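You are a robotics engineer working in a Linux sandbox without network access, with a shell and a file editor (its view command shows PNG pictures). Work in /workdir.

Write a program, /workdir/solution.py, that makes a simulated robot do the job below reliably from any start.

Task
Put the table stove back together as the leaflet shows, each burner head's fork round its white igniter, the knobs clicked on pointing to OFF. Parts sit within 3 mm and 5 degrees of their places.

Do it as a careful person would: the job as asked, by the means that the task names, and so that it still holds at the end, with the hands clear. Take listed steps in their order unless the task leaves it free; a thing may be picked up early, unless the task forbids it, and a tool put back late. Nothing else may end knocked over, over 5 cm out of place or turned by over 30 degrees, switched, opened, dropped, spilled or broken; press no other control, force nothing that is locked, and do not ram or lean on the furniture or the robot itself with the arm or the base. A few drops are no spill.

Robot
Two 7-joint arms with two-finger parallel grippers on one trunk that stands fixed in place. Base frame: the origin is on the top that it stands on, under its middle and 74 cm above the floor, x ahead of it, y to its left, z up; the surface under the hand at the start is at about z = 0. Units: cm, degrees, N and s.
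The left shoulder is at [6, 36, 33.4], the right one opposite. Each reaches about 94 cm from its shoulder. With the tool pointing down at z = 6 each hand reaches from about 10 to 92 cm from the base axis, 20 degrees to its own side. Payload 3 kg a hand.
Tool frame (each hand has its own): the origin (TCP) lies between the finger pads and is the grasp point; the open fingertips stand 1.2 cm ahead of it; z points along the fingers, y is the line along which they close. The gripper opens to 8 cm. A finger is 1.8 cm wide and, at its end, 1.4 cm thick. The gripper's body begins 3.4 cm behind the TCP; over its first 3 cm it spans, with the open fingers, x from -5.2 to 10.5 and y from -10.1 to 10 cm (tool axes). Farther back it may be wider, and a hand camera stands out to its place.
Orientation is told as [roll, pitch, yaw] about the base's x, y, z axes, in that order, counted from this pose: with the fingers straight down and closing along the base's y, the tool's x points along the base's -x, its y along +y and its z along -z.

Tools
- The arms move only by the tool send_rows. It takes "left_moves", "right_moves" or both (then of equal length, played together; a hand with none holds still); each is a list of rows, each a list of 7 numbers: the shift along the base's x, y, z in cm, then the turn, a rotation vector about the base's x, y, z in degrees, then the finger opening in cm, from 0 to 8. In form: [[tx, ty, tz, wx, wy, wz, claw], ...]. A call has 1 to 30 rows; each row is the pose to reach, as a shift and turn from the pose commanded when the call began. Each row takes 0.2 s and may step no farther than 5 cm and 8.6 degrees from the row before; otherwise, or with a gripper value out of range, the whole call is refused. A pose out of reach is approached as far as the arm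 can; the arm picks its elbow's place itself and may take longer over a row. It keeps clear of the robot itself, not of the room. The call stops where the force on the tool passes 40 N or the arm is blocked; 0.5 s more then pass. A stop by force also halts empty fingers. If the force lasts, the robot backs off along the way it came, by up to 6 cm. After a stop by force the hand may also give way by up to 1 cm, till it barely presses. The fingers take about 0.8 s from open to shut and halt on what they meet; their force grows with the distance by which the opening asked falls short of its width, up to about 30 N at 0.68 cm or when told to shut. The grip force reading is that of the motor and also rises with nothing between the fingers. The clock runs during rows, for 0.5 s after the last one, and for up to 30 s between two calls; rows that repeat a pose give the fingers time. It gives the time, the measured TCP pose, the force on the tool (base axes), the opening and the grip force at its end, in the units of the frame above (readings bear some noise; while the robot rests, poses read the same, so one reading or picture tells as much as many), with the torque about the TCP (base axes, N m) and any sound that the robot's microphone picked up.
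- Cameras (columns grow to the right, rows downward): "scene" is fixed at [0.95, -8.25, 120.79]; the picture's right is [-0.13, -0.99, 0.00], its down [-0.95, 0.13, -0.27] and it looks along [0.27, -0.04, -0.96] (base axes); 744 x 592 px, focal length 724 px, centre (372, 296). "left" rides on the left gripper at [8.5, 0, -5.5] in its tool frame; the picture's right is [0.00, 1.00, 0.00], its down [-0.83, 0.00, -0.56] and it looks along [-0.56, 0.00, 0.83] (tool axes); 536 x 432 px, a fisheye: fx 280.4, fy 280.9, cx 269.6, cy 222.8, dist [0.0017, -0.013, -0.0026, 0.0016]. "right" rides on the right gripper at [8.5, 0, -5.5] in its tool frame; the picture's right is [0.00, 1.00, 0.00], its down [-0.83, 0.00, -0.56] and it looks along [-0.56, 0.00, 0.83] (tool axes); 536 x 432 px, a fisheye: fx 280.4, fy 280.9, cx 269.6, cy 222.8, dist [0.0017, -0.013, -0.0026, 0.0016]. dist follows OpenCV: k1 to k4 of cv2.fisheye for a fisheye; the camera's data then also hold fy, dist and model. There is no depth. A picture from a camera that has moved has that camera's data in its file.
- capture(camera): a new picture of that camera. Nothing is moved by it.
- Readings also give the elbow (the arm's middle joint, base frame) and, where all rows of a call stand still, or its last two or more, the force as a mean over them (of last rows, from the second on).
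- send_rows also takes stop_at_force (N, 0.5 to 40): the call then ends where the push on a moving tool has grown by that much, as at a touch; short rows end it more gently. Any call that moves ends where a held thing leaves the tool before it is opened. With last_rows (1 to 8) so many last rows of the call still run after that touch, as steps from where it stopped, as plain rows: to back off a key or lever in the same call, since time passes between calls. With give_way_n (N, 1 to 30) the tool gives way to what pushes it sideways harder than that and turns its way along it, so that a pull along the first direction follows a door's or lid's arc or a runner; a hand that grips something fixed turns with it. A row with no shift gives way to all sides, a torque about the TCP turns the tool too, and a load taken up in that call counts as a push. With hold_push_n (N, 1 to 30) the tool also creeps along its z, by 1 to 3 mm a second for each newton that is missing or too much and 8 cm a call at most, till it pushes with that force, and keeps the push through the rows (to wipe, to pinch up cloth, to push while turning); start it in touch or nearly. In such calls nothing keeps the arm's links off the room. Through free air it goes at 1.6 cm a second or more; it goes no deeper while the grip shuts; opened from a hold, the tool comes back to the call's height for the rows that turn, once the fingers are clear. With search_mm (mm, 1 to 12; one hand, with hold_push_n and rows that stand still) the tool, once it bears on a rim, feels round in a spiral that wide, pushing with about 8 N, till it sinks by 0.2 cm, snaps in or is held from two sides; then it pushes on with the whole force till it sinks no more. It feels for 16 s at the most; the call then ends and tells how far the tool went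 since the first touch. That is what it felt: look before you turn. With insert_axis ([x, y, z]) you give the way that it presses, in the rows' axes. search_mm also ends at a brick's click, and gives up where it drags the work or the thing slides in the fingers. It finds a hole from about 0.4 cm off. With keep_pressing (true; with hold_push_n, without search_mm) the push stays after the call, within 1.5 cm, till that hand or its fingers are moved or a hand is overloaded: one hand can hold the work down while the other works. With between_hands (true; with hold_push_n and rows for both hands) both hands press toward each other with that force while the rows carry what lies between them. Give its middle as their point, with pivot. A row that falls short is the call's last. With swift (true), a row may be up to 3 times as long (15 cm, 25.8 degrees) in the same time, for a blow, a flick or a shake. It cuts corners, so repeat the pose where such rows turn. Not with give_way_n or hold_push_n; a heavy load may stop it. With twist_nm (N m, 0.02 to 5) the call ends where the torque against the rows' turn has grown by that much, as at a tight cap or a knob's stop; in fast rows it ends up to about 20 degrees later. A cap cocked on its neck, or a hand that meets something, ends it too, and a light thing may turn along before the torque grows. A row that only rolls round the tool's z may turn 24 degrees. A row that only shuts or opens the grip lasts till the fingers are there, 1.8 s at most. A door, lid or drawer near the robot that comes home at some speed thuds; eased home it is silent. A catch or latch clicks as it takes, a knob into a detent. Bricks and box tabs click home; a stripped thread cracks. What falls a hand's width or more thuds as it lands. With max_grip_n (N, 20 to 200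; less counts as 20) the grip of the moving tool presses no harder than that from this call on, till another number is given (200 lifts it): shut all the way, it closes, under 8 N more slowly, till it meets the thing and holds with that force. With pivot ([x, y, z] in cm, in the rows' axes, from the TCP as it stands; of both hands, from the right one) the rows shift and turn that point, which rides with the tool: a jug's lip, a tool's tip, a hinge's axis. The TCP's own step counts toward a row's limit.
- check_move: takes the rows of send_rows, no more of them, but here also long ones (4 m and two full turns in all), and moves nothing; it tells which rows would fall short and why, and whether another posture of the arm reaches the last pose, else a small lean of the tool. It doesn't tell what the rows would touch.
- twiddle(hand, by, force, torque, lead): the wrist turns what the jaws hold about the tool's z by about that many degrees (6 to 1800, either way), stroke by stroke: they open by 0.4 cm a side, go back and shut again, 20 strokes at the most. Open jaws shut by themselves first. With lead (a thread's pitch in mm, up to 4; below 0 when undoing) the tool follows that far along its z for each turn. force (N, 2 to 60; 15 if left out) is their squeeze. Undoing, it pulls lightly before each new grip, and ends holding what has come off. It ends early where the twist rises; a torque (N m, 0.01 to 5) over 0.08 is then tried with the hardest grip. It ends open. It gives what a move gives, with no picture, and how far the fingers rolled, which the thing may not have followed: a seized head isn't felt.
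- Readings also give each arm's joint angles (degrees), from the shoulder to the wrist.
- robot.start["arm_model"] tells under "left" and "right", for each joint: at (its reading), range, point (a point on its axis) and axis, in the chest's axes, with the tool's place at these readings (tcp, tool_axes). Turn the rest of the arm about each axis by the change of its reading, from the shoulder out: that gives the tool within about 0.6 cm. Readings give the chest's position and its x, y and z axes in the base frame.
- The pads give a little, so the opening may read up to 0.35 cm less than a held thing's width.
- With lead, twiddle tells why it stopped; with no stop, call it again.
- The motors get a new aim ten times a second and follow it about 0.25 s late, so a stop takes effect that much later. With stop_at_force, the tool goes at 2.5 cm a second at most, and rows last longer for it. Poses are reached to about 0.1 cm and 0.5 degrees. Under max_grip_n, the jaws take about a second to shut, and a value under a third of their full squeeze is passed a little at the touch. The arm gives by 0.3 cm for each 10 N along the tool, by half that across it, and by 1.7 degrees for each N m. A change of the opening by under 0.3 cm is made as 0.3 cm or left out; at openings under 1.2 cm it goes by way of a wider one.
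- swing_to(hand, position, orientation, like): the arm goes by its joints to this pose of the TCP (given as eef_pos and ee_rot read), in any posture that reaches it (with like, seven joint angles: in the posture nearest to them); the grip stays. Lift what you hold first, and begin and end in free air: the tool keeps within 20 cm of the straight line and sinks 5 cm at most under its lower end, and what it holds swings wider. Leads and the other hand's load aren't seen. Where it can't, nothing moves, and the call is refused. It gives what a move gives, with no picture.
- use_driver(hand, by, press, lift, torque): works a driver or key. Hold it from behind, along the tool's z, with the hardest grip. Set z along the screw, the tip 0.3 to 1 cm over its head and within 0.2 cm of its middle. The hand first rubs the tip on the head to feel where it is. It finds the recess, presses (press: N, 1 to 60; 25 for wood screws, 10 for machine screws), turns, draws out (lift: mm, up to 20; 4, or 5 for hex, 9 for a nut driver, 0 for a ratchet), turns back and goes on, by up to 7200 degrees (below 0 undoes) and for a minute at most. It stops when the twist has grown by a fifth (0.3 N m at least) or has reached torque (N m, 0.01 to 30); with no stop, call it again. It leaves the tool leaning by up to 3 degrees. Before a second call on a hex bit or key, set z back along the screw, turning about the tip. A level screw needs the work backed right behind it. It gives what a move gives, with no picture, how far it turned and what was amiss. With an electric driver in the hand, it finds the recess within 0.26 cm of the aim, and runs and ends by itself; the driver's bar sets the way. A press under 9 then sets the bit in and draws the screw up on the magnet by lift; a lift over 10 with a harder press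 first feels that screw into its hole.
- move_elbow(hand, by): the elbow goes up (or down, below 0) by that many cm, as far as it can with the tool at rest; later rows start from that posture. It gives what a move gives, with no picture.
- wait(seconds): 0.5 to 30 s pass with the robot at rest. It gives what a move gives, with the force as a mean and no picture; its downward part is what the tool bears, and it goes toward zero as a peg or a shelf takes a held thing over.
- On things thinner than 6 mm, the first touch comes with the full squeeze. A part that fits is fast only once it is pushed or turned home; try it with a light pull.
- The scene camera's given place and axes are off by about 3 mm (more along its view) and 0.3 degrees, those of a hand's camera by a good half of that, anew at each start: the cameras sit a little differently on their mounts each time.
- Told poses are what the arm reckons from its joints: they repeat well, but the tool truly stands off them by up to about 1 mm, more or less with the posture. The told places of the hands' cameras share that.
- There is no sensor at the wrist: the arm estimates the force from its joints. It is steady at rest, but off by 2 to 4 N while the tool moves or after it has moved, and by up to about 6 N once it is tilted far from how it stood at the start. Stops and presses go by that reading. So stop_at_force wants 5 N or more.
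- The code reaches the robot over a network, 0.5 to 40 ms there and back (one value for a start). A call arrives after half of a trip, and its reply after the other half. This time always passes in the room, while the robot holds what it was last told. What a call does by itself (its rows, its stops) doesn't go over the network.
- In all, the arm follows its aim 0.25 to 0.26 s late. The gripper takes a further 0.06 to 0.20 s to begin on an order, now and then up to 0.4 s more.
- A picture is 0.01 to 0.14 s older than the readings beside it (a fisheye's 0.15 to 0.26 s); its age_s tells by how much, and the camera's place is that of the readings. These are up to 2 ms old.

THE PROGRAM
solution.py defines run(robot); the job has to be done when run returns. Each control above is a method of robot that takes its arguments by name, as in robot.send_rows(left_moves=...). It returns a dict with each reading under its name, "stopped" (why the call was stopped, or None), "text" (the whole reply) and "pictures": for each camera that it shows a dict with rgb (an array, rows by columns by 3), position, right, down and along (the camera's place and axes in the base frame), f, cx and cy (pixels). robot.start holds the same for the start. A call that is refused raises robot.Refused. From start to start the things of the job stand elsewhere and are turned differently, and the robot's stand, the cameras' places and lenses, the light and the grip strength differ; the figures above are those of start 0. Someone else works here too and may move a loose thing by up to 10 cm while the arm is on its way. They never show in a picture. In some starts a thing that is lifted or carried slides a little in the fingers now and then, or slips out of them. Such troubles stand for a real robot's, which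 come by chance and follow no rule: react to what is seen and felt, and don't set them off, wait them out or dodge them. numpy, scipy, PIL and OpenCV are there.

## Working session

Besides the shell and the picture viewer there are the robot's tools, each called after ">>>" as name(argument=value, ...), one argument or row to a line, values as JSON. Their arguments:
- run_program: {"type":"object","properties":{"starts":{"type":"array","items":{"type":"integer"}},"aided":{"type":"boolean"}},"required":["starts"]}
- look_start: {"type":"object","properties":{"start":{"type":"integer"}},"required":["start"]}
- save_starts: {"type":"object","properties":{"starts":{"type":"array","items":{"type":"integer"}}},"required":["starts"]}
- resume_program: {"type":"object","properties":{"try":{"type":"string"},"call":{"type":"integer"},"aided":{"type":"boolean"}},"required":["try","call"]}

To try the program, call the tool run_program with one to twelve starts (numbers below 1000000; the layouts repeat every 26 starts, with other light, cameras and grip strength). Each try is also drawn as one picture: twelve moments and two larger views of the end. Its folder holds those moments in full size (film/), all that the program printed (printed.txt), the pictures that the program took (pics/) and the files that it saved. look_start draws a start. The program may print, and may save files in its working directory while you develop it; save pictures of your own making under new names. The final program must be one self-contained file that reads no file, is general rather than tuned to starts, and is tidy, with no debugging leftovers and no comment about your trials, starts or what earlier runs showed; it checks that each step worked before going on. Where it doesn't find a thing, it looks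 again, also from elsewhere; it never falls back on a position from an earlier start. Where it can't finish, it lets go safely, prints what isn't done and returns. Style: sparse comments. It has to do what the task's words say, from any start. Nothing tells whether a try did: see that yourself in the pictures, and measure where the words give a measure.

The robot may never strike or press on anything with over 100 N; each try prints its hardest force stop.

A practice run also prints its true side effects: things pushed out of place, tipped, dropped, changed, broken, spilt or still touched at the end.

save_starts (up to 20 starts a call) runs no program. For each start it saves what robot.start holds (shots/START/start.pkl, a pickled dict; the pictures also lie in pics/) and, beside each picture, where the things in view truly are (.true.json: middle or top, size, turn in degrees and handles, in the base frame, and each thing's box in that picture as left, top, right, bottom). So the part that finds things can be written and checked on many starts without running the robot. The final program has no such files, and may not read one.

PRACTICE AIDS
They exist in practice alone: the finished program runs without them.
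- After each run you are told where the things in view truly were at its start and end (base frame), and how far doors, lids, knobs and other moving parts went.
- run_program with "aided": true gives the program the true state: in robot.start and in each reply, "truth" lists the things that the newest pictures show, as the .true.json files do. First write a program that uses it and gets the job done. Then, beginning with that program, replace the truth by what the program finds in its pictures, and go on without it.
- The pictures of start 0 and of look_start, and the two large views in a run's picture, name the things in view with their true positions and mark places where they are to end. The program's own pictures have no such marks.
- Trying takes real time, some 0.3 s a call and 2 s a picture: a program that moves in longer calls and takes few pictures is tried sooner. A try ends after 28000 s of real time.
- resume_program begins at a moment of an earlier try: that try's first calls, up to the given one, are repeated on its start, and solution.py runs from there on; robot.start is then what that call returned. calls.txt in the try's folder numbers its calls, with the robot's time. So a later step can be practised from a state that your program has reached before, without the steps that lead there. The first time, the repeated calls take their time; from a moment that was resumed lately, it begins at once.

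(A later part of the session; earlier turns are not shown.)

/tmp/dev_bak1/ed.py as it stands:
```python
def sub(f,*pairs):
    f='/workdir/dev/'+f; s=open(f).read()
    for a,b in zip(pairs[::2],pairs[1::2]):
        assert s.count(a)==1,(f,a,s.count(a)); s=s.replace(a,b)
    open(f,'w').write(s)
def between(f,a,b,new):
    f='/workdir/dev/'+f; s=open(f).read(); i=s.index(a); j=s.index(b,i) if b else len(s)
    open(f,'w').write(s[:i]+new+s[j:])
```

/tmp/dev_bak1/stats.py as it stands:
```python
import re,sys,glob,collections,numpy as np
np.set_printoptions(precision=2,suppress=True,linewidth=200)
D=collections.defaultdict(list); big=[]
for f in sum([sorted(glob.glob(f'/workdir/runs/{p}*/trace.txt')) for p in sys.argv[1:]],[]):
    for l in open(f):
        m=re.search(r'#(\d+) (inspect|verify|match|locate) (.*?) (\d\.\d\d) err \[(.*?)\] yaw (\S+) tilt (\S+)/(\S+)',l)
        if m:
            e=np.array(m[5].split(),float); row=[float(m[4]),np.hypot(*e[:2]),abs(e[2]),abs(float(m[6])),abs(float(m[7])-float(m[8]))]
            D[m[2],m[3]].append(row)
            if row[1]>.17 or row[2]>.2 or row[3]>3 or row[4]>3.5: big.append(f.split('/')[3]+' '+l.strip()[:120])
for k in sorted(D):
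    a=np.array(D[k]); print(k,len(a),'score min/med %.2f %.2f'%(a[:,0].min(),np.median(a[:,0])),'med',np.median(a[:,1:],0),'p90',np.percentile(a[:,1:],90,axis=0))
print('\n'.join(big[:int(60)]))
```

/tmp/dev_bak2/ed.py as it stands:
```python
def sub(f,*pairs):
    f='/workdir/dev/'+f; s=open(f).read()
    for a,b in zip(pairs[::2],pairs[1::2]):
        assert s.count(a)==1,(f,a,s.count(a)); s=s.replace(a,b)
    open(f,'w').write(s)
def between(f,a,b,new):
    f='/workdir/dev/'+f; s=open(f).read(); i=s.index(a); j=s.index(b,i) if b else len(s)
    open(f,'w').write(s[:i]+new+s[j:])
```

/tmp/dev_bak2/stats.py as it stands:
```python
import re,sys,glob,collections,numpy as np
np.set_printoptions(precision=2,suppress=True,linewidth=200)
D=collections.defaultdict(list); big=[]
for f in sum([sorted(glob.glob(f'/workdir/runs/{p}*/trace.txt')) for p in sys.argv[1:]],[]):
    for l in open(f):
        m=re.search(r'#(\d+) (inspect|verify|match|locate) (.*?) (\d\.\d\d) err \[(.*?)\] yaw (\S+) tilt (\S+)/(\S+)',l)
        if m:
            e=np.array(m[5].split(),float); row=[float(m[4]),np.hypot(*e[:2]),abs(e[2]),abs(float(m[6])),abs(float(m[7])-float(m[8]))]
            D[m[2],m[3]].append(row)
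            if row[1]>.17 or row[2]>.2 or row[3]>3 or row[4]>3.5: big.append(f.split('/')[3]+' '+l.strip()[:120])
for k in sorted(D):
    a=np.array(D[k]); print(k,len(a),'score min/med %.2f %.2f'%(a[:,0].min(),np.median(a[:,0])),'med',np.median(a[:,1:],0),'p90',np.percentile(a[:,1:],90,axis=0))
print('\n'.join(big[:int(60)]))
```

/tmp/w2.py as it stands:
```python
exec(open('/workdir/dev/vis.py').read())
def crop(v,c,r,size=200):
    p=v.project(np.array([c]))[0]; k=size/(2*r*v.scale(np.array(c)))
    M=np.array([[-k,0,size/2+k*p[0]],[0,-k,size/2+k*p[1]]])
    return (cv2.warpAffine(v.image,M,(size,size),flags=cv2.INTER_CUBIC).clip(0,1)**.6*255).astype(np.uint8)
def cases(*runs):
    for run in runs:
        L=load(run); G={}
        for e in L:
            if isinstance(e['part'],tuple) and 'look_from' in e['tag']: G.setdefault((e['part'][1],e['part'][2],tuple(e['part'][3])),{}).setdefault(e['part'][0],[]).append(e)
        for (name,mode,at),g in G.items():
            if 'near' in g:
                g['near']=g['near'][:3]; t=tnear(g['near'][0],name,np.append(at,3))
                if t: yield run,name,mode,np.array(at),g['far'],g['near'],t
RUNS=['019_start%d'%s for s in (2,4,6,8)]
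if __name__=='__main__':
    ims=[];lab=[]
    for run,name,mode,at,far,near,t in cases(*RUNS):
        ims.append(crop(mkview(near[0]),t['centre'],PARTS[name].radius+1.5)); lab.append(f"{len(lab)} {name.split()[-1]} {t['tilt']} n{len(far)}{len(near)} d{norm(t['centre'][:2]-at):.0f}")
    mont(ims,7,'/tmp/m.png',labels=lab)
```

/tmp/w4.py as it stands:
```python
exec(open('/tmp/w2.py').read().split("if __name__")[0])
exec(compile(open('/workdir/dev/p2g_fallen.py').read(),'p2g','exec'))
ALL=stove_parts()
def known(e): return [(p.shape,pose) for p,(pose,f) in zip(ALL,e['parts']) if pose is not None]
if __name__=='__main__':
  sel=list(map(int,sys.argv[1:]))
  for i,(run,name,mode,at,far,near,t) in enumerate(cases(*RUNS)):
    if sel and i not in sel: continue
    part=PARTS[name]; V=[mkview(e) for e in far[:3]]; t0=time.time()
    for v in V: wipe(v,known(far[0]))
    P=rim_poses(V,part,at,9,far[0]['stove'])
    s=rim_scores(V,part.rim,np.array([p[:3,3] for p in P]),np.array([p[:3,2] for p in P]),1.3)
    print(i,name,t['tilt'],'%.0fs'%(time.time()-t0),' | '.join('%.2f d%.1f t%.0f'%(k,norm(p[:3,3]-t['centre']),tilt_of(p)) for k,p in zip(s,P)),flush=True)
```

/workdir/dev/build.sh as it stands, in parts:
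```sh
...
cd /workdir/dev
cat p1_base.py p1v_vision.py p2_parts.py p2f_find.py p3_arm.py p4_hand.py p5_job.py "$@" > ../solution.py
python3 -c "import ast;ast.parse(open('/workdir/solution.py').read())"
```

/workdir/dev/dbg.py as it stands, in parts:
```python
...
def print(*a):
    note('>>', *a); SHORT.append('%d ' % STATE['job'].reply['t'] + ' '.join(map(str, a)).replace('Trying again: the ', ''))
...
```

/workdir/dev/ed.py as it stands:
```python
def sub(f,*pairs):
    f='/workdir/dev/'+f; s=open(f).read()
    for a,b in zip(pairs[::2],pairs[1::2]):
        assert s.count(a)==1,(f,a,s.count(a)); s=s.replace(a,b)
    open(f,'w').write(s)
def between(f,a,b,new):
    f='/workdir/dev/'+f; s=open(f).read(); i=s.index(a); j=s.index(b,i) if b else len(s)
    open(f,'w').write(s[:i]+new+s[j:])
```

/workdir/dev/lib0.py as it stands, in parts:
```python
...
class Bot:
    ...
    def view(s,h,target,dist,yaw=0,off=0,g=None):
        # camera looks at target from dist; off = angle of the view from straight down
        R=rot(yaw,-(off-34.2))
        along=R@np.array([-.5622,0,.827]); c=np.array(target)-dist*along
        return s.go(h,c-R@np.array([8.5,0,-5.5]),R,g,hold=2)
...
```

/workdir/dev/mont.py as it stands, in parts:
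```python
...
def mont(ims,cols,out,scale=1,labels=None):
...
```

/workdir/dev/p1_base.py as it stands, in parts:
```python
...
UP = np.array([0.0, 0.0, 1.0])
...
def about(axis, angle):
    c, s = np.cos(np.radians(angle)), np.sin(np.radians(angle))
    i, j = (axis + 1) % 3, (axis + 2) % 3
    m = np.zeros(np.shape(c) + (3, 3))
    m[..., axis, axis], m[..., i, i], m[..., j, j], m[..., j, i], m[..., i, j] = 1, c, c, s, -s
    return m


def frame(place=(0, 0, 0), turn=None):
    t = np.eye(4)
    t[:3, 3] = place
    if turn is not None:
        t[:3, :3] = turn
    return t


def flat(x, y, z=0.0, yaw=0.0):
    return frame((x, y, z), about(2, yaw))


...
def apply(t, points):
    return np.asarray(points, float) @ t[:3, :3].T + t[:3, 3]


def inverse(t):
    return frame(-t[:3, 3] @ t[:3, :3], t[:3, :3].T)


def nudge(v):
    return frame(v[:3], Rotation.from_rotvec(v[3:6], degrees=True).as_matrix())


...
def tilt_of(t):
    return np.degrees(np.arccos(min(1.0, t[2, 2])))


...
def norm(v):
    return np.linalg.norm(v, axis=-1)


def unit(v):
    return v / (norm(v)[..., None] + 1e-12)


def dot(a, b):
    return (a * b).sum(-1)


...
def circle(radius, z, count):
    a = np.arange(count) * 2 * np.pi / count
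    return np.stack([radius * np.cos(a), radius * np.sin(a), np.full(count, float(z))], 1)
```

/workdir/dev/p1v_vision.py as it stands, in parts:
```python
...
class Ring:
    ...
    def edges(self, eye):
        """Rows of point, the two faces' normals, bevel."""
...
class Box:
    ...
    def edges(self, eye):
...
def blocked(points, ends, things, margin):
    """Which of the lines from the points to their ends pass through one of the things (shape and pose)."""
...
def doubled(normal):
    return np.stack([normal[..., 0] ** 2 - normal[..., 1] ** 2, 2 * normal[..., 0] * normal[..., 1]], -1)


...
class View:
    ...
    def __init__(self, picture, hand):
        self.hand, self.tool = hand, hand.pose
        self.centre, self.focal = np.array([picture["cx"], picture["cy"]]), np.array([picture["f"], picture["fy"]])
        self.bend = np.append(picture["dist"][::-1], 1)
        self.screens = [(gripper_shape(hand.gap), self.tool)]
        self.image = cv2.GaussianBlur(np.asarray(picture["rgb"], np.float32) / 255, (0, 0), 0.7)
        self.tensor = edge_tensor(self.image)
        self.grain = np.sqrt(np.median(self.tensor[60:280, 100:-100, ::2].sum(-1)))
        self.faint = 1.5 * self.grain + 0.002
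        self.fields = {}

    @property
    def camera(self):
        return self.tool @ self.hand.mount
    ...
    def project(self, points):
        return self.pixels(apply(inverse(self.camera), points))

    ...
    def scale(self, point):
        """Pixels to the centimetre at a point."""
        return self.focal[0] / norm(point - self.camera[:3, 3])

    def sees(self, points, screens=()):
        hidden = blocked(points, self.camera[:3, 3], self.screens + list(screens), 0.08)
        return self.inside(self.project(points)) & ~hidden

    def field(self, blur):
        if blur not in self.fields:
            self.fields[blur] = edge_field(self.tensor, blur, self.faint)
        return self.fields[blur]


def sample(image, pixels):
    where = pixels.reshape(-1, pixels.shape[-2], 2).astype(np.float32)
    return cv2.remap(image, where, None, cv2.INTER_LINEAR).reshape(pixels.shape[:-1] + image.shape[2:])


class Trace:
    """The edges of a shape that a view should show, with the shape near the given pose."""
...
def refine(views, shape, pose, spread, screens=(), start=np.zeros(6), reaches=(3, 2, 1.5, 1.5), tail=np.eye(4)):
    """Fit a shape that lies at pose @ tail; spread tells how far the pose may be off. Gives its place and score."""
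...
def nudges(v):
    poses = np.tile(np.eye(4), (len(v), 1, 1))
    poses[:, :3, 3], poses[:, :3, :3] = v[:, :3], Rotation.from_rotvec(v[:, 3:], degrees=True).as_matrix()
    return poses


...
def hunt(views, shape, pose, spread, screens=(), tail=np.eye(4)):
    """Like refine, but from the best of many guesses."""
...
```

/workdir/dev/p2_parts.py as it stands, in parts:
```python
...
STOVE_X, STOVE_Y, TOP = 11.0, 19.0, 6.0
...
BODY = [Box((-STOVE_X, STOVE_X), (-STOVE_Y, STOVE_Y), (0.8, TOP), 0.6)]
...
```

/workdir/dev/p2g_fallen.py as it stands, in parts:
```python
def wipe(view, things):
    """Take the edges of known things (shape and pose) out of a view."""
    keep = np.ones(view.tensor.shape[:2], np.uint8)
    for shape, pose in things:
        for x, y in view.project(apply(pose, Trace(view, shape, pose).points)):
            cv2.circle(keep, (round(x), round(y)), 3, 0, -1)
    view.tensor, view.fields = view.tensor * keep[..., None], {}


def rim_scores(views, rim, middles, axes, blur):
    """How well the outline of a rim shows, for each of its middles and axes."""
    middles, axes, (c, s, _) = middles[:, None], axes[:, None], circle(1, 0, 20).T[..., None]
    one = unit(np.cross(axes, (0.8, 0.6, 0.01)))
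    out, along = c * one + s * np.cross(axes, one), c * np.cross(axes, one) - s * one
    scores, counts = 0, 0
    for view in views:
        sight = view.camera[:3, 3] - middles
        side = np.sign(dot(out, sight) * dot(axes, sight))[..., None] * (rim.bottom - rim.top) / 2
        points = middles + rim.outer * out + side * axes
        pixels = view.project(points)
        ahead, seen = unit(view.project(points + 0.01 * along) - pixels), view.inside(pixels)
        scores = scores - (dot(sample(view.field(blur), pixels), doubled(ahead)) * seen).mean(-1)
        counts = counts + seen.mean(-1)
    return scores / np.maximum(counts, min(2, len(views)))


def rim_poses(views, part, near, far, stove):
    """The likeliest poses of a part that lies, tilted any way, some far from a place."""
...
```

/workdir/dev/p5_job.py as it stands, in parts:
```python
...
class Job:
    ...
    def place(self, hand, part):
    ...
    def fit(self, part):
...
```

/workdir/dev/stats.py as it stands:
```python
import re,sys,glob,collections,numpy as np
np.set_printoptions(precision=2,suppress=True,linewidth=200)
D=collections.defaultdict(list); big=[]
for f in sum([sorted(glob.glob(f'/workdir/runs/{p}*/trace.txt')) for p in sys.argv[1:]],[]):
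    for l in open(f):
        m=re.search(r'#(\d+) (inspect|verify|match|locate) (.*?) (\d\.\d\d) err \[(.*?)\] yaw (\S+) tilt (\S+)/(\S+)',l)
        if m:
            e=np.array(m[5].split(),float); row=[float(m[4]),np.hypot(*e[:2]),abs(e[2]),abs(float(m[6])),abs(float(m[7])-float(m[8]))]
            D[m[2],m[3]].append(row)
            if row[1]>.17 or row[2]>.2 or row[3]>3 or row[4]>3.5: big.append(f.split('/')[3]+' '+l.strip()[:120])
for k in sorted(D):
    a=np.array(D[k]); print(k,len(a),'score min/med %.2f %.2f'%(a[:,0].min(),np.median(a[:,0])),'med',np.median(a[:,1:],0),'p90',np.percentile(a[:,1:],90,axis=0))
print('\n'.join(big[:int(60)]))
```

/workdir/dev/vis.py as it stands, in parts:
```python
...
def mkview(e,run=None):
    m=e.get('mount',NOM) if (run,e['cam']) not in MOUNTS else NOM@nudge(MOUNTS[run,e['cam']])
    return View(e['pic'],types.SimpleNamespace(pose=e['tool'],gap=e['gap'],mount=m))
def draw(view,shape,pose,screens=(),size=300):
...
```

```bash
cd /workdir/dev && python3 - <<'EOF'
from ed import *
sub('p2g_fallen.py','''        scores = scores - (dot(sample(view.field(blur), pixels), doubled(ahead)) * seen).mean(-1)
''','''        edges = sample(view.field(blur), pixels) * seen[..., None]
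        scores = scores - dot(edges, doubled(ahead)).mean(-1) - norm(edges.mean(1)) ** 2
''')
EOF
(python3 /tmp/w4.py $(seq 0 14) > /tmp/a.txt 2>&1 &) ; python3 /tmp/w4.py $(seq 15 29) > /tmp/b.txt 2>&1; sleep 8; cat /tmp/a.txt /tmp/b.txt
```

```text
0 coffee pot ring 0 11s 0.74 d27.9 t80 | 0.67 d25.8 t43 | 0.64 d30.2 t29 | 0.64 d27.4 t42
1 small flame crown 0 9s 0.88 d29.4 t48 | 0.76 d31.2 t46 | 0.69 d0.2 t5 | 0.67 d27.3 t15
2 small pan support 180 11s 0.81 d2.6 t12 | 0.71 d1.6 t5 | 0.54 d1.5 t50 | 0.51 d3.0 t8
3 large pan support 149 8s 0.71 d2.2 t31 | 0.63 d0.9 t14 | 0.52 d5.7 t9 | 0.51 d2.0 t20
4 large burner cap 180 9s 0.81 d0.4 t3 | 0.51 d28.6 t86 | 0.50 d24.1 t87 | 0.48 d26.3 t94
5 gas knob 130 10s 0.76 d0.4 t95 | 0.58 d2.0 t114 | 0.55 d2.6 t18
6 large flame crown 0 10s 0.58 d1.7 t24 | 0.50 d0.8 t135 | 0.47 d24.7 t6 | 0.42 d29.4 t0
7 gas knob 0 9s 0.80 d19.4 t154 | 0.80 d22.1 t61 | 0.64 d23.9 t51 | 0.61 d20.7 t60
8 gas knob 0 9s 0.74 d0.8 t20 | 0.71 d27.8 t43 | 0.63 d28.9 t76 | 0.57 d23.4 t103
9 gas knob 130 10s 0.75 d0.3 t19 | 0.49 d2.3 t16
10 small burner cap 0 10s 0.93 d0.1 t7 | 0.89 d15.6 t75 | 0.73 d18.4 t79 | 0.59 d14.2 t26
11 small burner head 0 9s 0.89 d20.1 t26 | 0.82 d21.2 t93 | 0.70 d0.8 t20 | 0.62 d23.0 t48
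12 small pan support 0 8s 0.66 d4.1 t5 | 0.60 d1.9 t1 | 0.46 d29.0 t22 | 0.43 d27.0 t126
13 large burner head 0 10s 0.84 d29.3 t7 | 0.80 d0.8 t1 | 0.70 d27.5 t15 | 0.70 d31.1 t5
14 large pan support 23 7s 0.53 d3.1 t156 | 0.48 d29.7 t15 | 0.47 d24.6 t101 | 0.43 d24.3 t104
15 gas knob 90 10s 0.54 d0.8 t87 | 0.42 d30.7 t86
16 large burner cap 0 10s 0.81 d0.2 t13 | 0.67 d30.0 t110 | 0.50 d27.5 t59 | 0.48 d31.5 t78
17 gas knob 108 11s 0.55 d0.7 t18 | 0.52 d26.1 t126 | 0.49 d25.9 t10 | 0.46 d27.7 t119
18 large pan support 171 10s 0.63 d1.8 t12 | 0.59 d2.7 t19 | 0.54 d4.1 t22 | 0.54 d33.2 t9
19 large flame crown 180 10s 0.87 d0.3 t24 | 0.54 d1.8 t48
20 small flame crown 0 9s 0.52 d1.6 t27 | 0.49 d25.1 t9 | 0.47 d0.9 t47 | 0.45 d26.7 t45
21 small pan support 36 10s 0.55 d2.0 t45 | 0.45 d29.7 t11 | 0.44 d25.6 t83 | 0.43 d24.1 t98
22 small flame crown 0 11s 0.83 d22.1 t48 | 0.66 d0.3 t6 | 0.64 d20.1 t10 | 0.57 d19.7 t88
23 small pan support 14 9s 0.72 d2.3 t19 | 0.61 d4.5 t3 | 0.48 d23.6 t87 | 0.47 d28.7 t3
24 small drip pan 38 9s 0.63 d0.3 t46 | 0.47 d30.9 t12 | 0.46 d25.3 t19 | 0.43 d25.8 t6
25 large burner cap 180 9s 0.92 d0.3 t5 | 0.48 d1.8 t56 | 0.46 d32.0 t37 | 0.41 d33.9 t41
26 large burner head 180 8s 0.81 d1.0 t21 | 0.53 d2.0 t19 | 0.40 d38.6 t21 | 0.39 d2.9 t61
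27 small burner cap 180 9s 0.90 d0.6 t3 | 0.47 d1.7 t127 | 0.36 d5.4 t23
28 coffee pot ring 0 7s 0.64 d0.4 t4 | 0.56 d24.3 t14 | 0.53 d30.0 t66 | 0.51 d24.3 t42
29 large pan support 5 7s 0.67 d2.9 t16 | 0.53 d26.3 t12 | 0.48 d0.9 t16 | 0.46 d5.0 t21
```

```bash
cd /workdir/dev && python3 - <<'EOF'
from ed import *
between('p2g_fallen.py','def rim_poses',None,'''def rim_poses(views, part, near, far, stove, leaflet):
    """The likeliest places and axes of the rim of a part that lies, tilted any way, some far from a place."""
    chance, count, rim = np.random.default_rng(0), 200000, part.rim

    def lowest(middles):
        return TOP * (abs(apply(inverse(stove), middles)[:, :2]) < (STOVE_X, STOVE_Y)).all(1)

    axes = unit(UP + chance.normal(size=(count, 3)) * chance.choice((0, 0.3, 5), (count, 1)))
    middles = np.append(near, 0) + chance.normal(size=(count, 3)) * far * chance.uniform(0.3, 1.3, (count, 1))
    middles[:, 2] = lowest(middles) + rim.outer * norm(axes[:, :2]) + 0.6 * abs(axes[:, 2])
    middles[:, 2] += chance.uniform(0, 5, count) * chance.choice((0, 0, 0.3, 1), count)
    for blur, step in ((4, 0.5), (3, 0.3), (2.5, 0.2), (2, 0.12), (1.3, 0)):
        scores = np.concatenate([rim_scores(views, rim, middles[i:i + 4000], axes[i:i + 4000], blur)
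                                 for i in range(0, len(axes), 4000)])
        x, y, z = apply(inverse(leaflet), middles).T
        scores *= (z > lowest(middles)) & (z < lowest(middles) + rim.outer + 6) & ((x < 0) | (abs(y) > 22))
        order = np.argsort(-scores)
        cells = np.column_stack([middles / 1.5, 2 * axes * np.sign(axes[:, 2:])])[order].round()
        best = order[np.sort(np.unique(cells, axis=0, return_index=True)[1])[:300]]
        steps = chance.normal(size=(2, 300, 60, 3)) * step * np.linspace(0, 1.5, 60)[:, None]
        middles = (middles[best, None] + steps[0]).reshape(-1, 3)
        axes = unit(axes[best, None] + steps[1] / rim.outer).reshape(-1, 3)
    poses = []
    for middle, axis in zip(middles[::60], axes[::60]):
        if len(poses) < 3 and all(norm(middle - pose[:3, 3]) > 1.5 + rim.outer / 2 for pose in poses):
            poses.append(frame(middle, Rotation.align_vectors(axis, UP)[0].as_matrix()))
    return poses


def slots(views, part, pose):
    """How plainly a crown's slots show in the face that is on top in that pose."""
    ring = apply(pose, circle(part.rim.outer - 0.2, part.rim.top, 240))
    red = np.array([sample(view.image, view.project(ring))[:, 0] for view in views])
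    waves = abs(np.fft.rfft(red / red.mean(1, keepdims=True))).mean(0) / 120
    return waves[16:27].max()


def unravel(views, part, rim, screens):
    """Pose and score of a part whose rim lies about as given, either way up."""
    chance, tail, fits = np.random.default_rng(0), inverse(part.middle), []
    shifts = chance.normal(size=(80, 1, 3)) * (0.25 + 0.04 * part.radius)
    for flip in (0, 180):
        guesses = []
        for i in range(250 if part.key else 40):
            tip = np.append(chance.normal(size=2) * (45 if part.kind == "knob" and i % 4 else 8), 0)
            pose = rim @ frame(turn=about(0, flip)) @ nudge(np.append((0, 0, 0), tip)) @ flat(0, 0, 0, 137.5 * i)
            poses = np.tile(pose, (len(shifts), 1, 1))
            poses[:, :3, 3] += shifts[:, 0]
            scores = sum(Trace(view, part.shape, pose @ tail, screens, 70).scores(poses @ tail, 2.5) for view in views)
            guesses.append((scores.max(), poses[scores.argmax()]))
        for _, pose in sorted(guesses, key=lambda guess: -guess[0])[:3]:
            for spread in (1, 0.4):
                pose, score = hunt(views, part.shape, pose, spread * np.array((0.3, 0.3, 0.3, 6, 6, 8)), screens, tail)
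                pose = pose @ part.middle
            fits.append((pose @ tail, score))
    return fits
''')
EOF
cat > /tmp/w5.py <<'EOF'
exec(open('/tmp/w4.py').read().split("if __name__=='__main__':\n  sel")[0])
sel=list(map(int,sys.argv[1:]))
for i,(run,name,mode,at,far,near,t) in enumerate(cases(*RUNS)):
    if sel and i not in sel: continue
    part=PARTS[name]; V=[mkview(e) for e in far[:3]]; t0=time.time(); e=far[0]
    for v in V: wipe(v,known(e))
    P=rim_poses(V,part,at,9,e['stove'],e['leaflet'])
    d=[norm(p[:3,3]-t['centre']) for p in P]; k=next((k for k in range(len(P)) if d[k]<1.5+part.radius/2),None)
    out='%d %s %s cand %s %.0fs '%(i,name,t['tilt'],np.round(d,1),time.time()-t0)
    if k is not None:
        N=[mkview(e) for e in near]
        for v in N: wipe(v,known(e))
        F=unravel(N,part,P[k],[(BODY,e['stove'])])
        def err(p): c=apply(p,part.corners); return norm((c.min(0)+c.max(0))/2-t['centre'])
        out+='%.0fs '%(time.time()-t0)+' | '.join('%.2f d%.1f t%.0f'%(s,err(p),tilt_of(p))+(' s%.2f'%slots(N,part,p) if part.kind=='crown' else '') for p,s in sorted(F,key=lambda f:-f[1])[:6 if part.kind!='crown' else 3])
    print(out,flush=True)
EOF
export OMP_NUM_THREADS=1 OPENBLAS_NUM_THREADS=1; (timeout 570 python3 /tmp/w5.py $(seq 0 14) > /tmp/a.txt 2>&1 &) ; timeout 560 python3 /tmp/w5.py $(seq 15 29) > /tmp/b.txt 2>&1; sleep 8; cat /tmp/a.txt /tmp/b.txt
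```

```text
0 coffee pot ring 0 cand [ 0.3 16.5 23.8] 8s 18s 0.65 d0.1 t0 | 0.65 d0.1 t0 | 0.65 d0.1 t0 | 0.48 d0.2 t172 | 0.47 d0.2 t172 | 0.46 d0.3 t174
1 small flame crown 0 cand [ 0.2 19.1 16.5] 8s 16s 0.61 d0.1 t179 s0.03 | 0.61 d0.1 t1 s0.20 | 0.59 d0.1 t179 s0.04
2 small pan support 180 cand [ 2.5  3.8 30.4] 9s 47s 0.81 d0.0 t180 | 0.80 d0.0 t180 | 0.80 d0.0 t180 | 0.39 d4.4 t0 | 0.38 d4.4 t0 | 0.38 d4.4 t0
3 large pan support 149 cand [ 1.9  5.6 43.4] 7s 42s 0.62 d0.9 t149 | 0.62 d0.9 t149 | 0.62 d0.9 t149 | 0.39 d4.3 t31 | 0.39 d4.4 t31 | 0.35 d4.3 t28
4 large burner cap 180 cand [ 0.3 28.8 23.2] 7s 16s 0.80 d0.4 t0 | 0.80 d0.4 t0 | 0.80 d0.4 t0 | 0.64 d0.1 t180 | 0.64 d0.1 t180 | 0.64 d0.1 t180
5 gas knob 130 cand [0.4 2.2] 6s 19s 0.49 d0.7 t154 | 0.47 d0.9 t158 | 0.47 d0.9 t158 | 0.46 d1.0 t155 | 0.43 d0.8 t161 | 0.36 d0.8 t156
6 large flame crown 0 cand [ 0.8 24.6 16.4] 10s 20s 0.41 d0.2 t14 s0.06 | 0.35 d1.0 t169 s0.04 | 0.35 d1.1 t168 s0.04
7 gas knob 0 cand [ 0.7 38.1 10.7] 7s 18s 0.51 d0.1 t1 | 0.49 d1.5 t179 | 0.49 d1.5 t179 | 0.49 d1.6 t176 | 0.40 d1.7 t148 | 0.37 d1.3 t159
8 gas knob 0 cand [ 0.6 22.7 21.6] 7s 19s 0.80 d0.0 t0 | 0.74 d1.5 t179 | 0.74 d1.5 t180 | 0.74 d1.5 t178 | 0.73 d1.5 t178 | 0.72 d1.5 t177
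9 gas knob 130 cand [ 0.3 38.8] 8s 21s 0.77 d0.5 t129 | 0.62 d0.7 t154 | 0.61 d0.4 t146 | 0.53 d0.7 t148 | 0.47 d0.8 t162 | 0.44 d0.6 t154
10 small burner cap 0 cand [ 0.1 43.6  3.1] 9s 21s 0.86 d0.1 t1 | 0.86 d0.1 t1 | 0.86 d0.1 t1 | 0.54 d0.4 t180 | 0.54 d0.4 t180 | 0.54 d0.4 t180
11 small burner head 0 cand [ 0.8 28.9] 9s 31s 0.60 d0.2 t0 | 0.56 d0.7 t174 | 0.52 d0.3 t0 | 0.51 d0.4 t0 | 0.44 d0.5 t175 | 0.34 d1.2 t149
12 small pan support 0 cand [ 2.4 28.6 24.3] 10s 51s 0.63 d0.1 t0 | 0.63 d0.1 t0 | 0.62 d0.1 t0 | 0.42 d4.5 t180 | 0.40 d4.5 t180 | 0.39 d4.5 t180
13 large burner head 0 cand [28.9  0.8 15.7] 10s 33s 0.72 d0.2 t0 | 0.70 d0.2 t0 | 0.70 d0.2 t0 | 0.65 d0.6 t175 | 0.60 d0.5 t178 | 0.60 d0.5 t178
15 gas knob 90 cand [0.8] 8s 20s 0.77 d0.5 t90 | 0.77 d0.5 t90 | 0.77 d0.5 t90 | 0.46 d1.2 t139 | 0.44 d0.8 t144 | 0.42 d0.8 t156
16 large burner cap 0 cand [0.3] 8s 18s 0.75 d0.1 t1 | 0.75 d0.1 t1 | 0.75 d0.1 t1 | 0.46 d0.4 t180 | 0.46 d0.4 t180 | 0.46 d0.4 t180
17 gas knob 108 cand [ 0.6 26.6 25.9] 8s 21s 0.66 d0.2 t105 | 0.58 d0.3 t106 | 0.42 d1.2 t156 | 0.39 d1.4 t165 | 0.38 d1.4 t175 | 0.37 d1.6 t163
18 large pan support 171 cand [ 2.   5.6 32.8] 8s 46s 0.79 d0.3 t171 | 0.79 d0.3 t171 | 0.79 d0.3 t171 | 0.40 d4.4 t9 | 0.38 d4.5 t7 | 0.37 d4.7 t7
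19 large flame crown 180 cand [0.4] 8s 19s 0.86 d0.1 t180 s0.03 | 0.86 d0.1 t180 s0.03 | 0.86 d0.0 t0 s0.01
20 small flame crown 0 cand [ 0.8 24.5 32.3] 9s 16s 0.30 d1.0 t150 s0.03 | 0.28 d0.9 t31 s0.03 | 0.28 d0.9 t149 s0.04
21 small pan support 36 cand [ 2.1 23.8 29. ] 7s 36s 0.66 d0.7 t36 | 0.66 d0.7 t36 | 0.66 d0.7 t36 | 0.50 d4.0 t144 | 0.49 d4.3 t144 | 0.48 d4.0 t144
22 small flame crown 0 cand [ 0.2 17.2 21.3] 9s 18s 0.55 d0.1 t179 s0.04 | 0.55 d0.1 t180 s0.04 | 0.55 d0.1 t180 s0.04
23 small pan support 14 cand [ 2.1 29.2 23.4] 8s 40s 0.68 d0.5 t14 | 0.68 d0.5 t14 | 0.68 d0.5 t14 | 0.42 d4.4 t166 | 0.41 d4.3 t166 | 0.37 d4.8 t170
24 small drip pan 38 cand [ 0.3 25.8 22.3] 10s 30s 0.69 d0.1 t38 | 0.68 d0.1 t38 | 0.68 d0.1 t38 | 0.67 d0.1 t143 | 0.67 d0.1 t143 | 0.67 d0.1 t143
25 large burner cap 180 cand [ 0.2 32.1] 8s 18s 0.84 d0.5 t0 | 0.84 d0.5 t0 | 0.84 d0.5 t0 | 0.79 d0.1 t180 | 0.79 d0.1 t180 | 0.79 d0.1 t180
26 large burner head 180 cand [ 1.  38.5 36. ] 8s 23s 0.71 d0.2 t180 | 0.71 d0.2 t180 | 0.71 d0.2 t180 | 0.53 d0.5 t2 | 0.49 d0.5 t1 | 0.38 d1.2 t16
27 small burner cap 180 cand [ 0.5 24.2 27.3] 9s 19s 0.68 d0.4 t1 | 0.68 d0.4 t1 | 0.68 d0.4 t1 | 0.63 d0.1 t179 | 0.63 d0.1 t179 | 0.63 d0.1 t179
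28 coffee pot ring 0 cand [ 0.4 29.9 20. ] 9s 20s 0.71 d0.1 t0 | 0.71 d0.1 t0 | 0.71 d0.1 t0 | 0.55 d0.3 t173 | 0.54 d0.3 t171 | 0.53 d0.4 t175
29 large pan support 5 cand [ 3.1 18.1 20.8] 7s 41s 0.71 d0.1 t5 | 0.71 d0.1 t5 | 0.71 d0.1 t5 | 0.66 d4.4 t175 | 0.66 d4.4 t175 | 0.59 d5.1 t174
```

```bash
cd /workdir/dev && cat > /tmp/w6.py <<'EOF'
exec(open('/tmp/w4.py').read().split("if __name__=='__main__':\n  sel")[0])
ims=[];lab=[]
for i,(run,name,mode,at,far,near,t) in enumerate(cases(*RUNS)):
    if i not in (6,20,22): continue
    part=PARTS[name]; N=[mkview(e) for e in near]; pose=flat(*t['centre'][:2],t['foot_top_z'][0])
    pose,s=refine(N,part.shape,pose,(.2,.2,0,0,0,0))
    for v in N:
        ims.append(draw(v,part.shape,pose,size=260)); tr=Trace(v,part.shape,pose); lab.append('%d '%i+' '.join('%.2f'%tr.scores(pose,b) for b in (.8,1.3,2,3)))
    for v in N: wipe(v,known(far[0]))
    print(i,s,refine(N,part.shape,pose,(.2,.2,0,0,0,0))[1],slots(N,part,pose), [v.scale(pose[:3,3]) for v in N])
mont(ims,3,'/tmp/m.png',labels=lab)
EOF
python3 /tmp/w6.py; python3 stats.py 016 | grep crown | head -8
```

```text
6 0.46735817649537925 0.4665724779902606 0.19091575 [np.float64(15.575997032465299), np.float64(15.613994528146323), np.float64(15.65813095533521)]
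20 0.4535770557159794 0.45217734347002086 0.21387683 [np.float64(15.399926418895282), np.float64(15.365245849637759), np.float64(15.387492743973478)]
22 0.6456288181353564 0.6457716220368002 0.22441424 [np.float64(15.564972791648731), np.float64(15.599643444162707), np.float64(15.565419290601199)]
('inspect', 'large flame crown') 36 score min/med 0.57 0.69 med [0.06 0.03 0.   0.6 ] p90 [0.12 0.1  0.   1.1 ]
('inspect', 'small flame crown') 39 score min/med 0.50 0.69 med [0.08 0.03 0.   0.6 ] p90 [0.16 0.07 0.   0.82]
('match', 'large flame crown') 15 score min/med 0.38 0.48 med [0.04 0.   0.   0.  ] p90 [0.08 0.   0.   0.  ]
('match', 'small flame crown') 21 score min/med 0.39 0.46 med [0.04 0.   0.   0.  ] p90 [0.1 0.  0.  0. ]
('verify', 'large flame crown') 12 score min/med 0.47 0.54 med [0.06 0.02 0.   0.4 ] p90 [0.09 0.05 0.   0.79]
('verify', 'small flame crown') 11 score min/med 0.36 0.44 med [0.07 0.03 0.   0.9 ] p90 [0.09 0.05 0.   1.4 ]
016_start55 485.0   #60 inspect small flame crown 0.59 err [ 0.18 -0.01 -0.03] yaw 0.0 tilt 0.4/1 true [42.8, -18.3, 10.8] gap 4.11
016_start65 317.3   #44 inspect small flame crown 0.69 err [ 0.17 -0.03 -0.08] yaw 0.0 tilt 0.9/0 true [22.4, 5.2, 14.2] gap 4.1
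```

View /tmp/m.png

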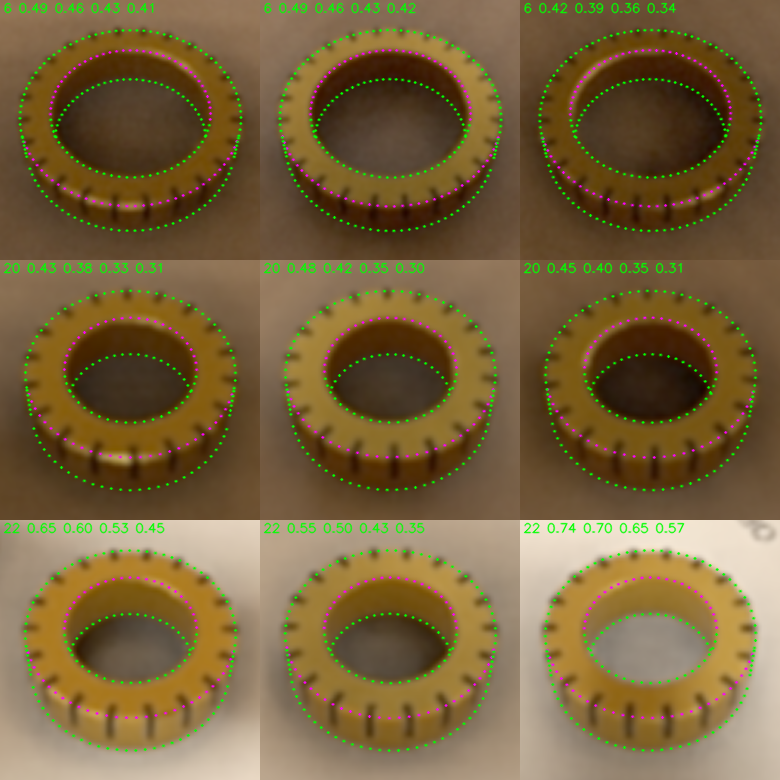

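```bash
cd /workdir/dev && python3 - <<'EOF'
from ed import *
sub('p1v_vision.py','''        self.fields = {}

    @property
    def camera''','''        self.fields, self.fresh = {}, np.ones(self.image.shape[:2], np.uint8)

    @property
    def camera''',
'''        hidden = blocked(points, self.camera[:3, 3], self.screens + list(screens), 0.08)
        return self.inside(self.project(points)) & ~hidden
''','''        hidden = blocked(points, self.camera[:3, 3], self.screens + list(screens), 0.08)
        pixels = self.project(points)
        inside = self.inside(pixels)
        x, y = (pixels * inside[:, None]).round().astype(int).T
        return inside & ~hidden & (self.fresh[y, x] > 0)

    def wipe(self, things):
        """Leave the edges of known things (shape and pose) out from now on."""
        points = [apply(pose, Trace(self, shape, pose).points) for shape, pose in things]
        for x, y in self.project(np.vstack(points + [np.zeros((0, 3))])):
            cv2.circle(self.fresh, (round(x), round(y)), 3, 0, -1)
        self.tensor, self.fields = self.tensor * self.fresh[..., None], {}
        return self
''')
between('p2g_fallen.py','def wipe','def rim_scores','''# ---------------------------------------------------------------- finding a part that has fallen

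def ground(points, stove):
    """The height of the table or the stove under points."""
    return TOP * (abs(apply(inverse(stove), points)[:, :2]) < (STOVE_X, STOVE_Y)).all(1)


''')
sub('p2g_fallen.py','''
    def lowest(middles):
        return TOP * (abs(apply(inverse(stove), middles)[:, :2]) < (STOVE_X, STOVE_Y)).all(1)

''','',
'''lowest(middles) + rim.outer * norm''','''ground(middles, stove) + rim.outer * norm''',
'''        scores *= (z > lowest(middles)) & (z < lowest(middles) + rim.outer + 6) & ((x < 0) | (abs(y) > 22))
''','''        z = z - ground(middles, stove)
        scores *= (z > 0) & (z < rim.outer + 6) & ((x < 0) | (abs(y) > 22))
''')
between('p2g_fallen.py','def slots',None,'''def slotted(views, part, pose):
    """Whether a crown's slots show in the face that the pose takes for its top."""
    ring = apply(pose, circle(part.rim.outer - 0.2, part.rim.top, 240))
    red = np.array([sample(view.image, view.project(ring))[:, 0] for view in views])
    waves = abs(np.fft.rfft(red / (red.mean(1, keepdims=True) + 0.01))).mean(0) / 120
    return waves[16:27].max() > 0.085


def unravel(views, part, rim, stove):
    """Pose and score of a part whose rim lies about as given, either way up."""
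    chance, tail, screens, fits = np.random.default_rng(0), inverse(part.middle), [(BODY, stove)], []
    shifts = np.pad(chance.normal(size=(120, 3)) * (0.35 + 0.03 * part.radius), ((0, 0), (0, 3)))
    for flip in (np.eye(4), OVER):
        guesses = []
        for i in range(500 if part.kind == "knob" else 300 if part.key else 60):
            tipped = rim @ nudge(chance.normal(size=6) * (0, 0, 0, 1, 1, 0) * (7, 7, 20, 60)[i % 4])
            pose = (tipped if i % 5 else frame(rim[:3, 3])) @ flip @ flat(0, 0, 0, chance.uniform(0, 360))
            poses = pose @ nudges(shifts)
            scores = sum(Trace(view, part.shape, pose @ tail, screens, 70).scores(poses @ tail, 2) for view in views)
            guesses.append((scores.max(), poses[scores.argmax()] @ tail))
        for _, pose in sorted(guesses, key=lambda guess: -guess[0])[:4]:
            for spread in ((0.3, 0.3, 0.3, 6, 6, 8), (0.12, 0.12, 0.12, 3, 3, 4)):
                pose, score = hunt(views, part.shape, pose @ part.middle, spread, screens, tail)
            edges = sum(Trace(view, part.shape, pose, screens).weight.sum() for view in views)
            points = apply(pose, part.corners)
            sunk = np.percentile(ground(points, stove) - points[:, 2], 97) > 0.25
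            fits.append(((score - 0.25 - 0.15 * sunk + 0.02 * (tilt_of(pose) < 90)) * edges, pose, score))
    _, pose, score = max(fits, key=lambda fit: fit[0])
    if part.kind == "crown":
        up, down = sorted((pose, pose @ part.middle @ OVER @ tail), key=tilt_of)
        pose = up if slotted(views, part, up) else down
    return pose, score
''')
sub('p1_base.py','''UP = np''','''OVER = np.diag([1.0, -1.0, -1.0, 1.0])
UP = np''')
EOF
cat > /tmp/w5.py <<'EOF'
exec(open('/tmp/w4.py').read().split("if __name__=='__main__':\n  sel")[0])
sel=list(map(int,sys.argv[1:]))
for i,(run,name,mode,at,far,near,t) in enumerate(cases(*RUNS)):
    if sel and i not in sel: continue
    part=PARTS[name]; e=far[0]; V=[mkview(x).wipe(known(e)) for x in far[:3]]; t0=time.time()
    P=rim_poses(V,part,at,9,e['stove'],e['leaflet'])
    d=[norm(p[:3,3]-t['centre']) for p in P]; k=next((k for k in range(len(P)) if d[k]<1.5+part.radius/2),None)
    out='%d %s %s cand %s '%(i,name,t['tilt'],np.round(d,1))
    if k is not None:
        N=[mkview(x).wipe(known(e)) for x in near]
        p,s=unravel(N,part,P[k],e['stove'])
        out+='%.2f d%.2f t%.0f %.0fs'%(s,norm(apply(p,(.65*(part.kind=='head'),0,part.height/2))-t['centre']),tilt_of(p),time.time()-t0)
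    print(out,flush=True)
EOF
export OMP_NUM_THREADS=1 OPENBLAS_NUM_THREADS=1; (python3 /tmp/w5.py $(seq 0 14) > /tmp/a.txt 2>&1 &) ; python3 /tmp/w5.py $(seq 15 29) > /tmp/b.txt 2>&1; sleep 40; cat /tmp/a.txt /tmp/b.txt
```

```text
0 coffee pot ring 0 cand [ 0.3 16.5 23.8] 0.65 d0.12 t0 24s
1 small flame crown 0 cand [ 0.2 19.1 16.5] 0.58 d0.12 t1 19s
2 small pan support 180 cand [ 2.5  3.8 30.4] 0.81 d0.04 t180 55s
3 large pan support 149 cand [ 1.9  5.6 43.4] 0.77 d0.06 t149 59s
4 large burner cap 180 cand [ 0.3 28.8 23.2] 0.64 d0.08 t180 18s
5 gas knob 130 cand [0.4 2.2] 0.62 d0.14 t129 35s
6 large flame crown 0 cand [ 0.8 24.6 16.4] 0.47 d0.07 t0 20s
7 gas knob 0 cand [ 0.7 38.1 10.7] 0.65 d0.09 t1 32s
8 gas knob 0 cand [ 0.6 22.7 21.6] 0.80 d0.04 t1 42s
9 gas knob 130 cand [ 0.3 38.8] 0.62 d0.87 t154 39s
10 small burner cap 0 cand [ 0.1 43.6  3.1] 0.86 d0.08 t1 26s
11 small burner head 0 cand [ 0.8 28.9] 0.60 d0.05 t0 38s
12 small pan support 0 cand [ 2.4 28.6 24.3] 0.66 d0.12 t0 57s
13 large burner head 0 cand [28.9  0.8 15.7] 0.72 d0.05 t0 40s
14 large pan support 23 cand [ 2.4 29.4 23.6] 0.67 d0.06 t23 47s
15 gas knob 90 cand [0.8] 0.77 d0.07 t90 36s
16 large burner cap 0 cand [0.3] 0.91 d0.06 t1 20s
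17 gas knob 108 cand [ 0.6 26.6 25.9] 0.65 d0.16 t104 30s
18 large pan support 171 cand [ 2.   5.6 32.8] 0.84 d0.09 t171 59s
19 large flame crown 180 cand [0.4] 0.86 d0.05 t180 26s
20 small flame crown 0 cand [ 0.8 24.5 32.3] 0.45 d0.03 t0 19s
21 small pan support 36 cand [ 2.1 23.8 29. ] 0.74 d0.11 t36 45s
22 small flame crown 0 cand [ 0.2 17.2 21.3] 0.54 d0.08 t1 21s
23 small pan support 14 cand [ 2.1 29.2 23.4] 0.73 d0.13 t14 61s
24 small drip pan 38 cand [ 0.3 25.8 22.3] 0.70 d0.10 t143 43s
25 large burner cap 180 cand [ 0.2 32.1] 0.79 d0.11 t180 27s
26 large burner head 180 cand [ 1.  38.5 36. ] 0.71 d0.10 t180 42s
27 small burner cap 180 cand [ 0.5 24.2 27.3] 0.63 d0.15 t179 21s
28 coffee pot ring 0 cand [ 0.4 29.9 20. ] 0.71 d0.12 t0 25s
29 large pan support 5 cand [ 3.1 18.1 20.8] 0.77 d0.11 t5 57s
```

```bash
cd /workdir/dev && python3 - <<'EOF'
from ed import *
sub('p2g_fallen.py','''Rotation.align_vectors(axis, UP)[0]''','''Rotation.align_vectors(axis * np.sign(axis[2]), UP)[0]''',
'''    for flip in (np.eye(4), OVER):
''','''    for flip in [np.eye(4)] + [OVER] * (part.kind != "pan"):
''',''' + 0.02 * (tilt_of(pose) < 90))''',''')''')
EOF
cat > /tmp/w7.py <<'EOF'
exec(open('/tmp/w4.py').read().split("if __name__=='__main__':\n  sel")[0])
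src=open('/workdir/dev/p2g_fallen.py').read(); src=src[src.index('def unravel'):]
var=sys.argv[1]
if 'b' in var: src=src.replace('poses @ tail, 2)','poses @ tail, 3)')
if 'n' in var: src=src.replace('[:4]','[:9]')
if 'w' in var: src=src.replace('(7, 7, 20, 60)','(7, 25, 60, 90)')
C=list(cases(*RUNS))
for i in (5,9,15,17,7):
    run,name,mode,at,far,near,t=C[i]
    part=PARTS[name]; e=far[0]; V=[mkview(x).wipe(known(e)) for x in far[:3]]; t0=time.time()
    P=rim_poses(V,part,at,9,e['stove'],e['leaflet']); N=[mkview(x).wipe(known(e)) for x in near]; out=''
    for seed in (1,2,3):
        exec(src.replace('default_rng(0)','default_rng(%d)'%seed)); p,s=unravel(N,part,P[0],e['stove']); out+='%.2f t%.0f | '%(s,tilt_of(p))
    print(var,i,t['tilt'],'rim %.0f'%tilt_of(P[0]),out,'%.0fs'%(time.time()-t0),flush=True)
EOF
export OMP_NUM_THREADS=1 OPENBLAS_NUM_THREADS=1; (timeout 575 python3 /tmp/w7.py nw > /tmp/a.txt 2>&1 &) ; timeout 570 python3 /tmp/w7.py bw > /tmp/b.txt 2>&1; cat /tmp/a.txt /tmp/b.txt
```

```text
nw 5 130 rim 23 0.60 t130 | 0.61 t129 | 0.62 t129 |  117s
nw 9 130 rim 21 0.71 t129 | 0.78 t129 | 0.78 t129 |  103s
nw 15 90 rim 86 0.77 t90 | 0.77 t90 | 0.77 t90 |  93s
bw 5 130 rim 23 0.55 t136 | 0.60 t132 | 0.48 t162 |  74s
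bw 9 130 rim 21 0.61 t152 | 0.69 t129 | 0.57 t152 |  76s
bw 15 90 rim 86 0.77 t90 | 0.77 t90 | 0.77 t90 |  68s
bw 17 108 rim 14 0.66 t106 | 0.67 t105 | 0.45 t157 |  58s
bw 7 0 rim 17 0.64 t1 | 0.64 t1 | 0.65 t1 |  81s
```

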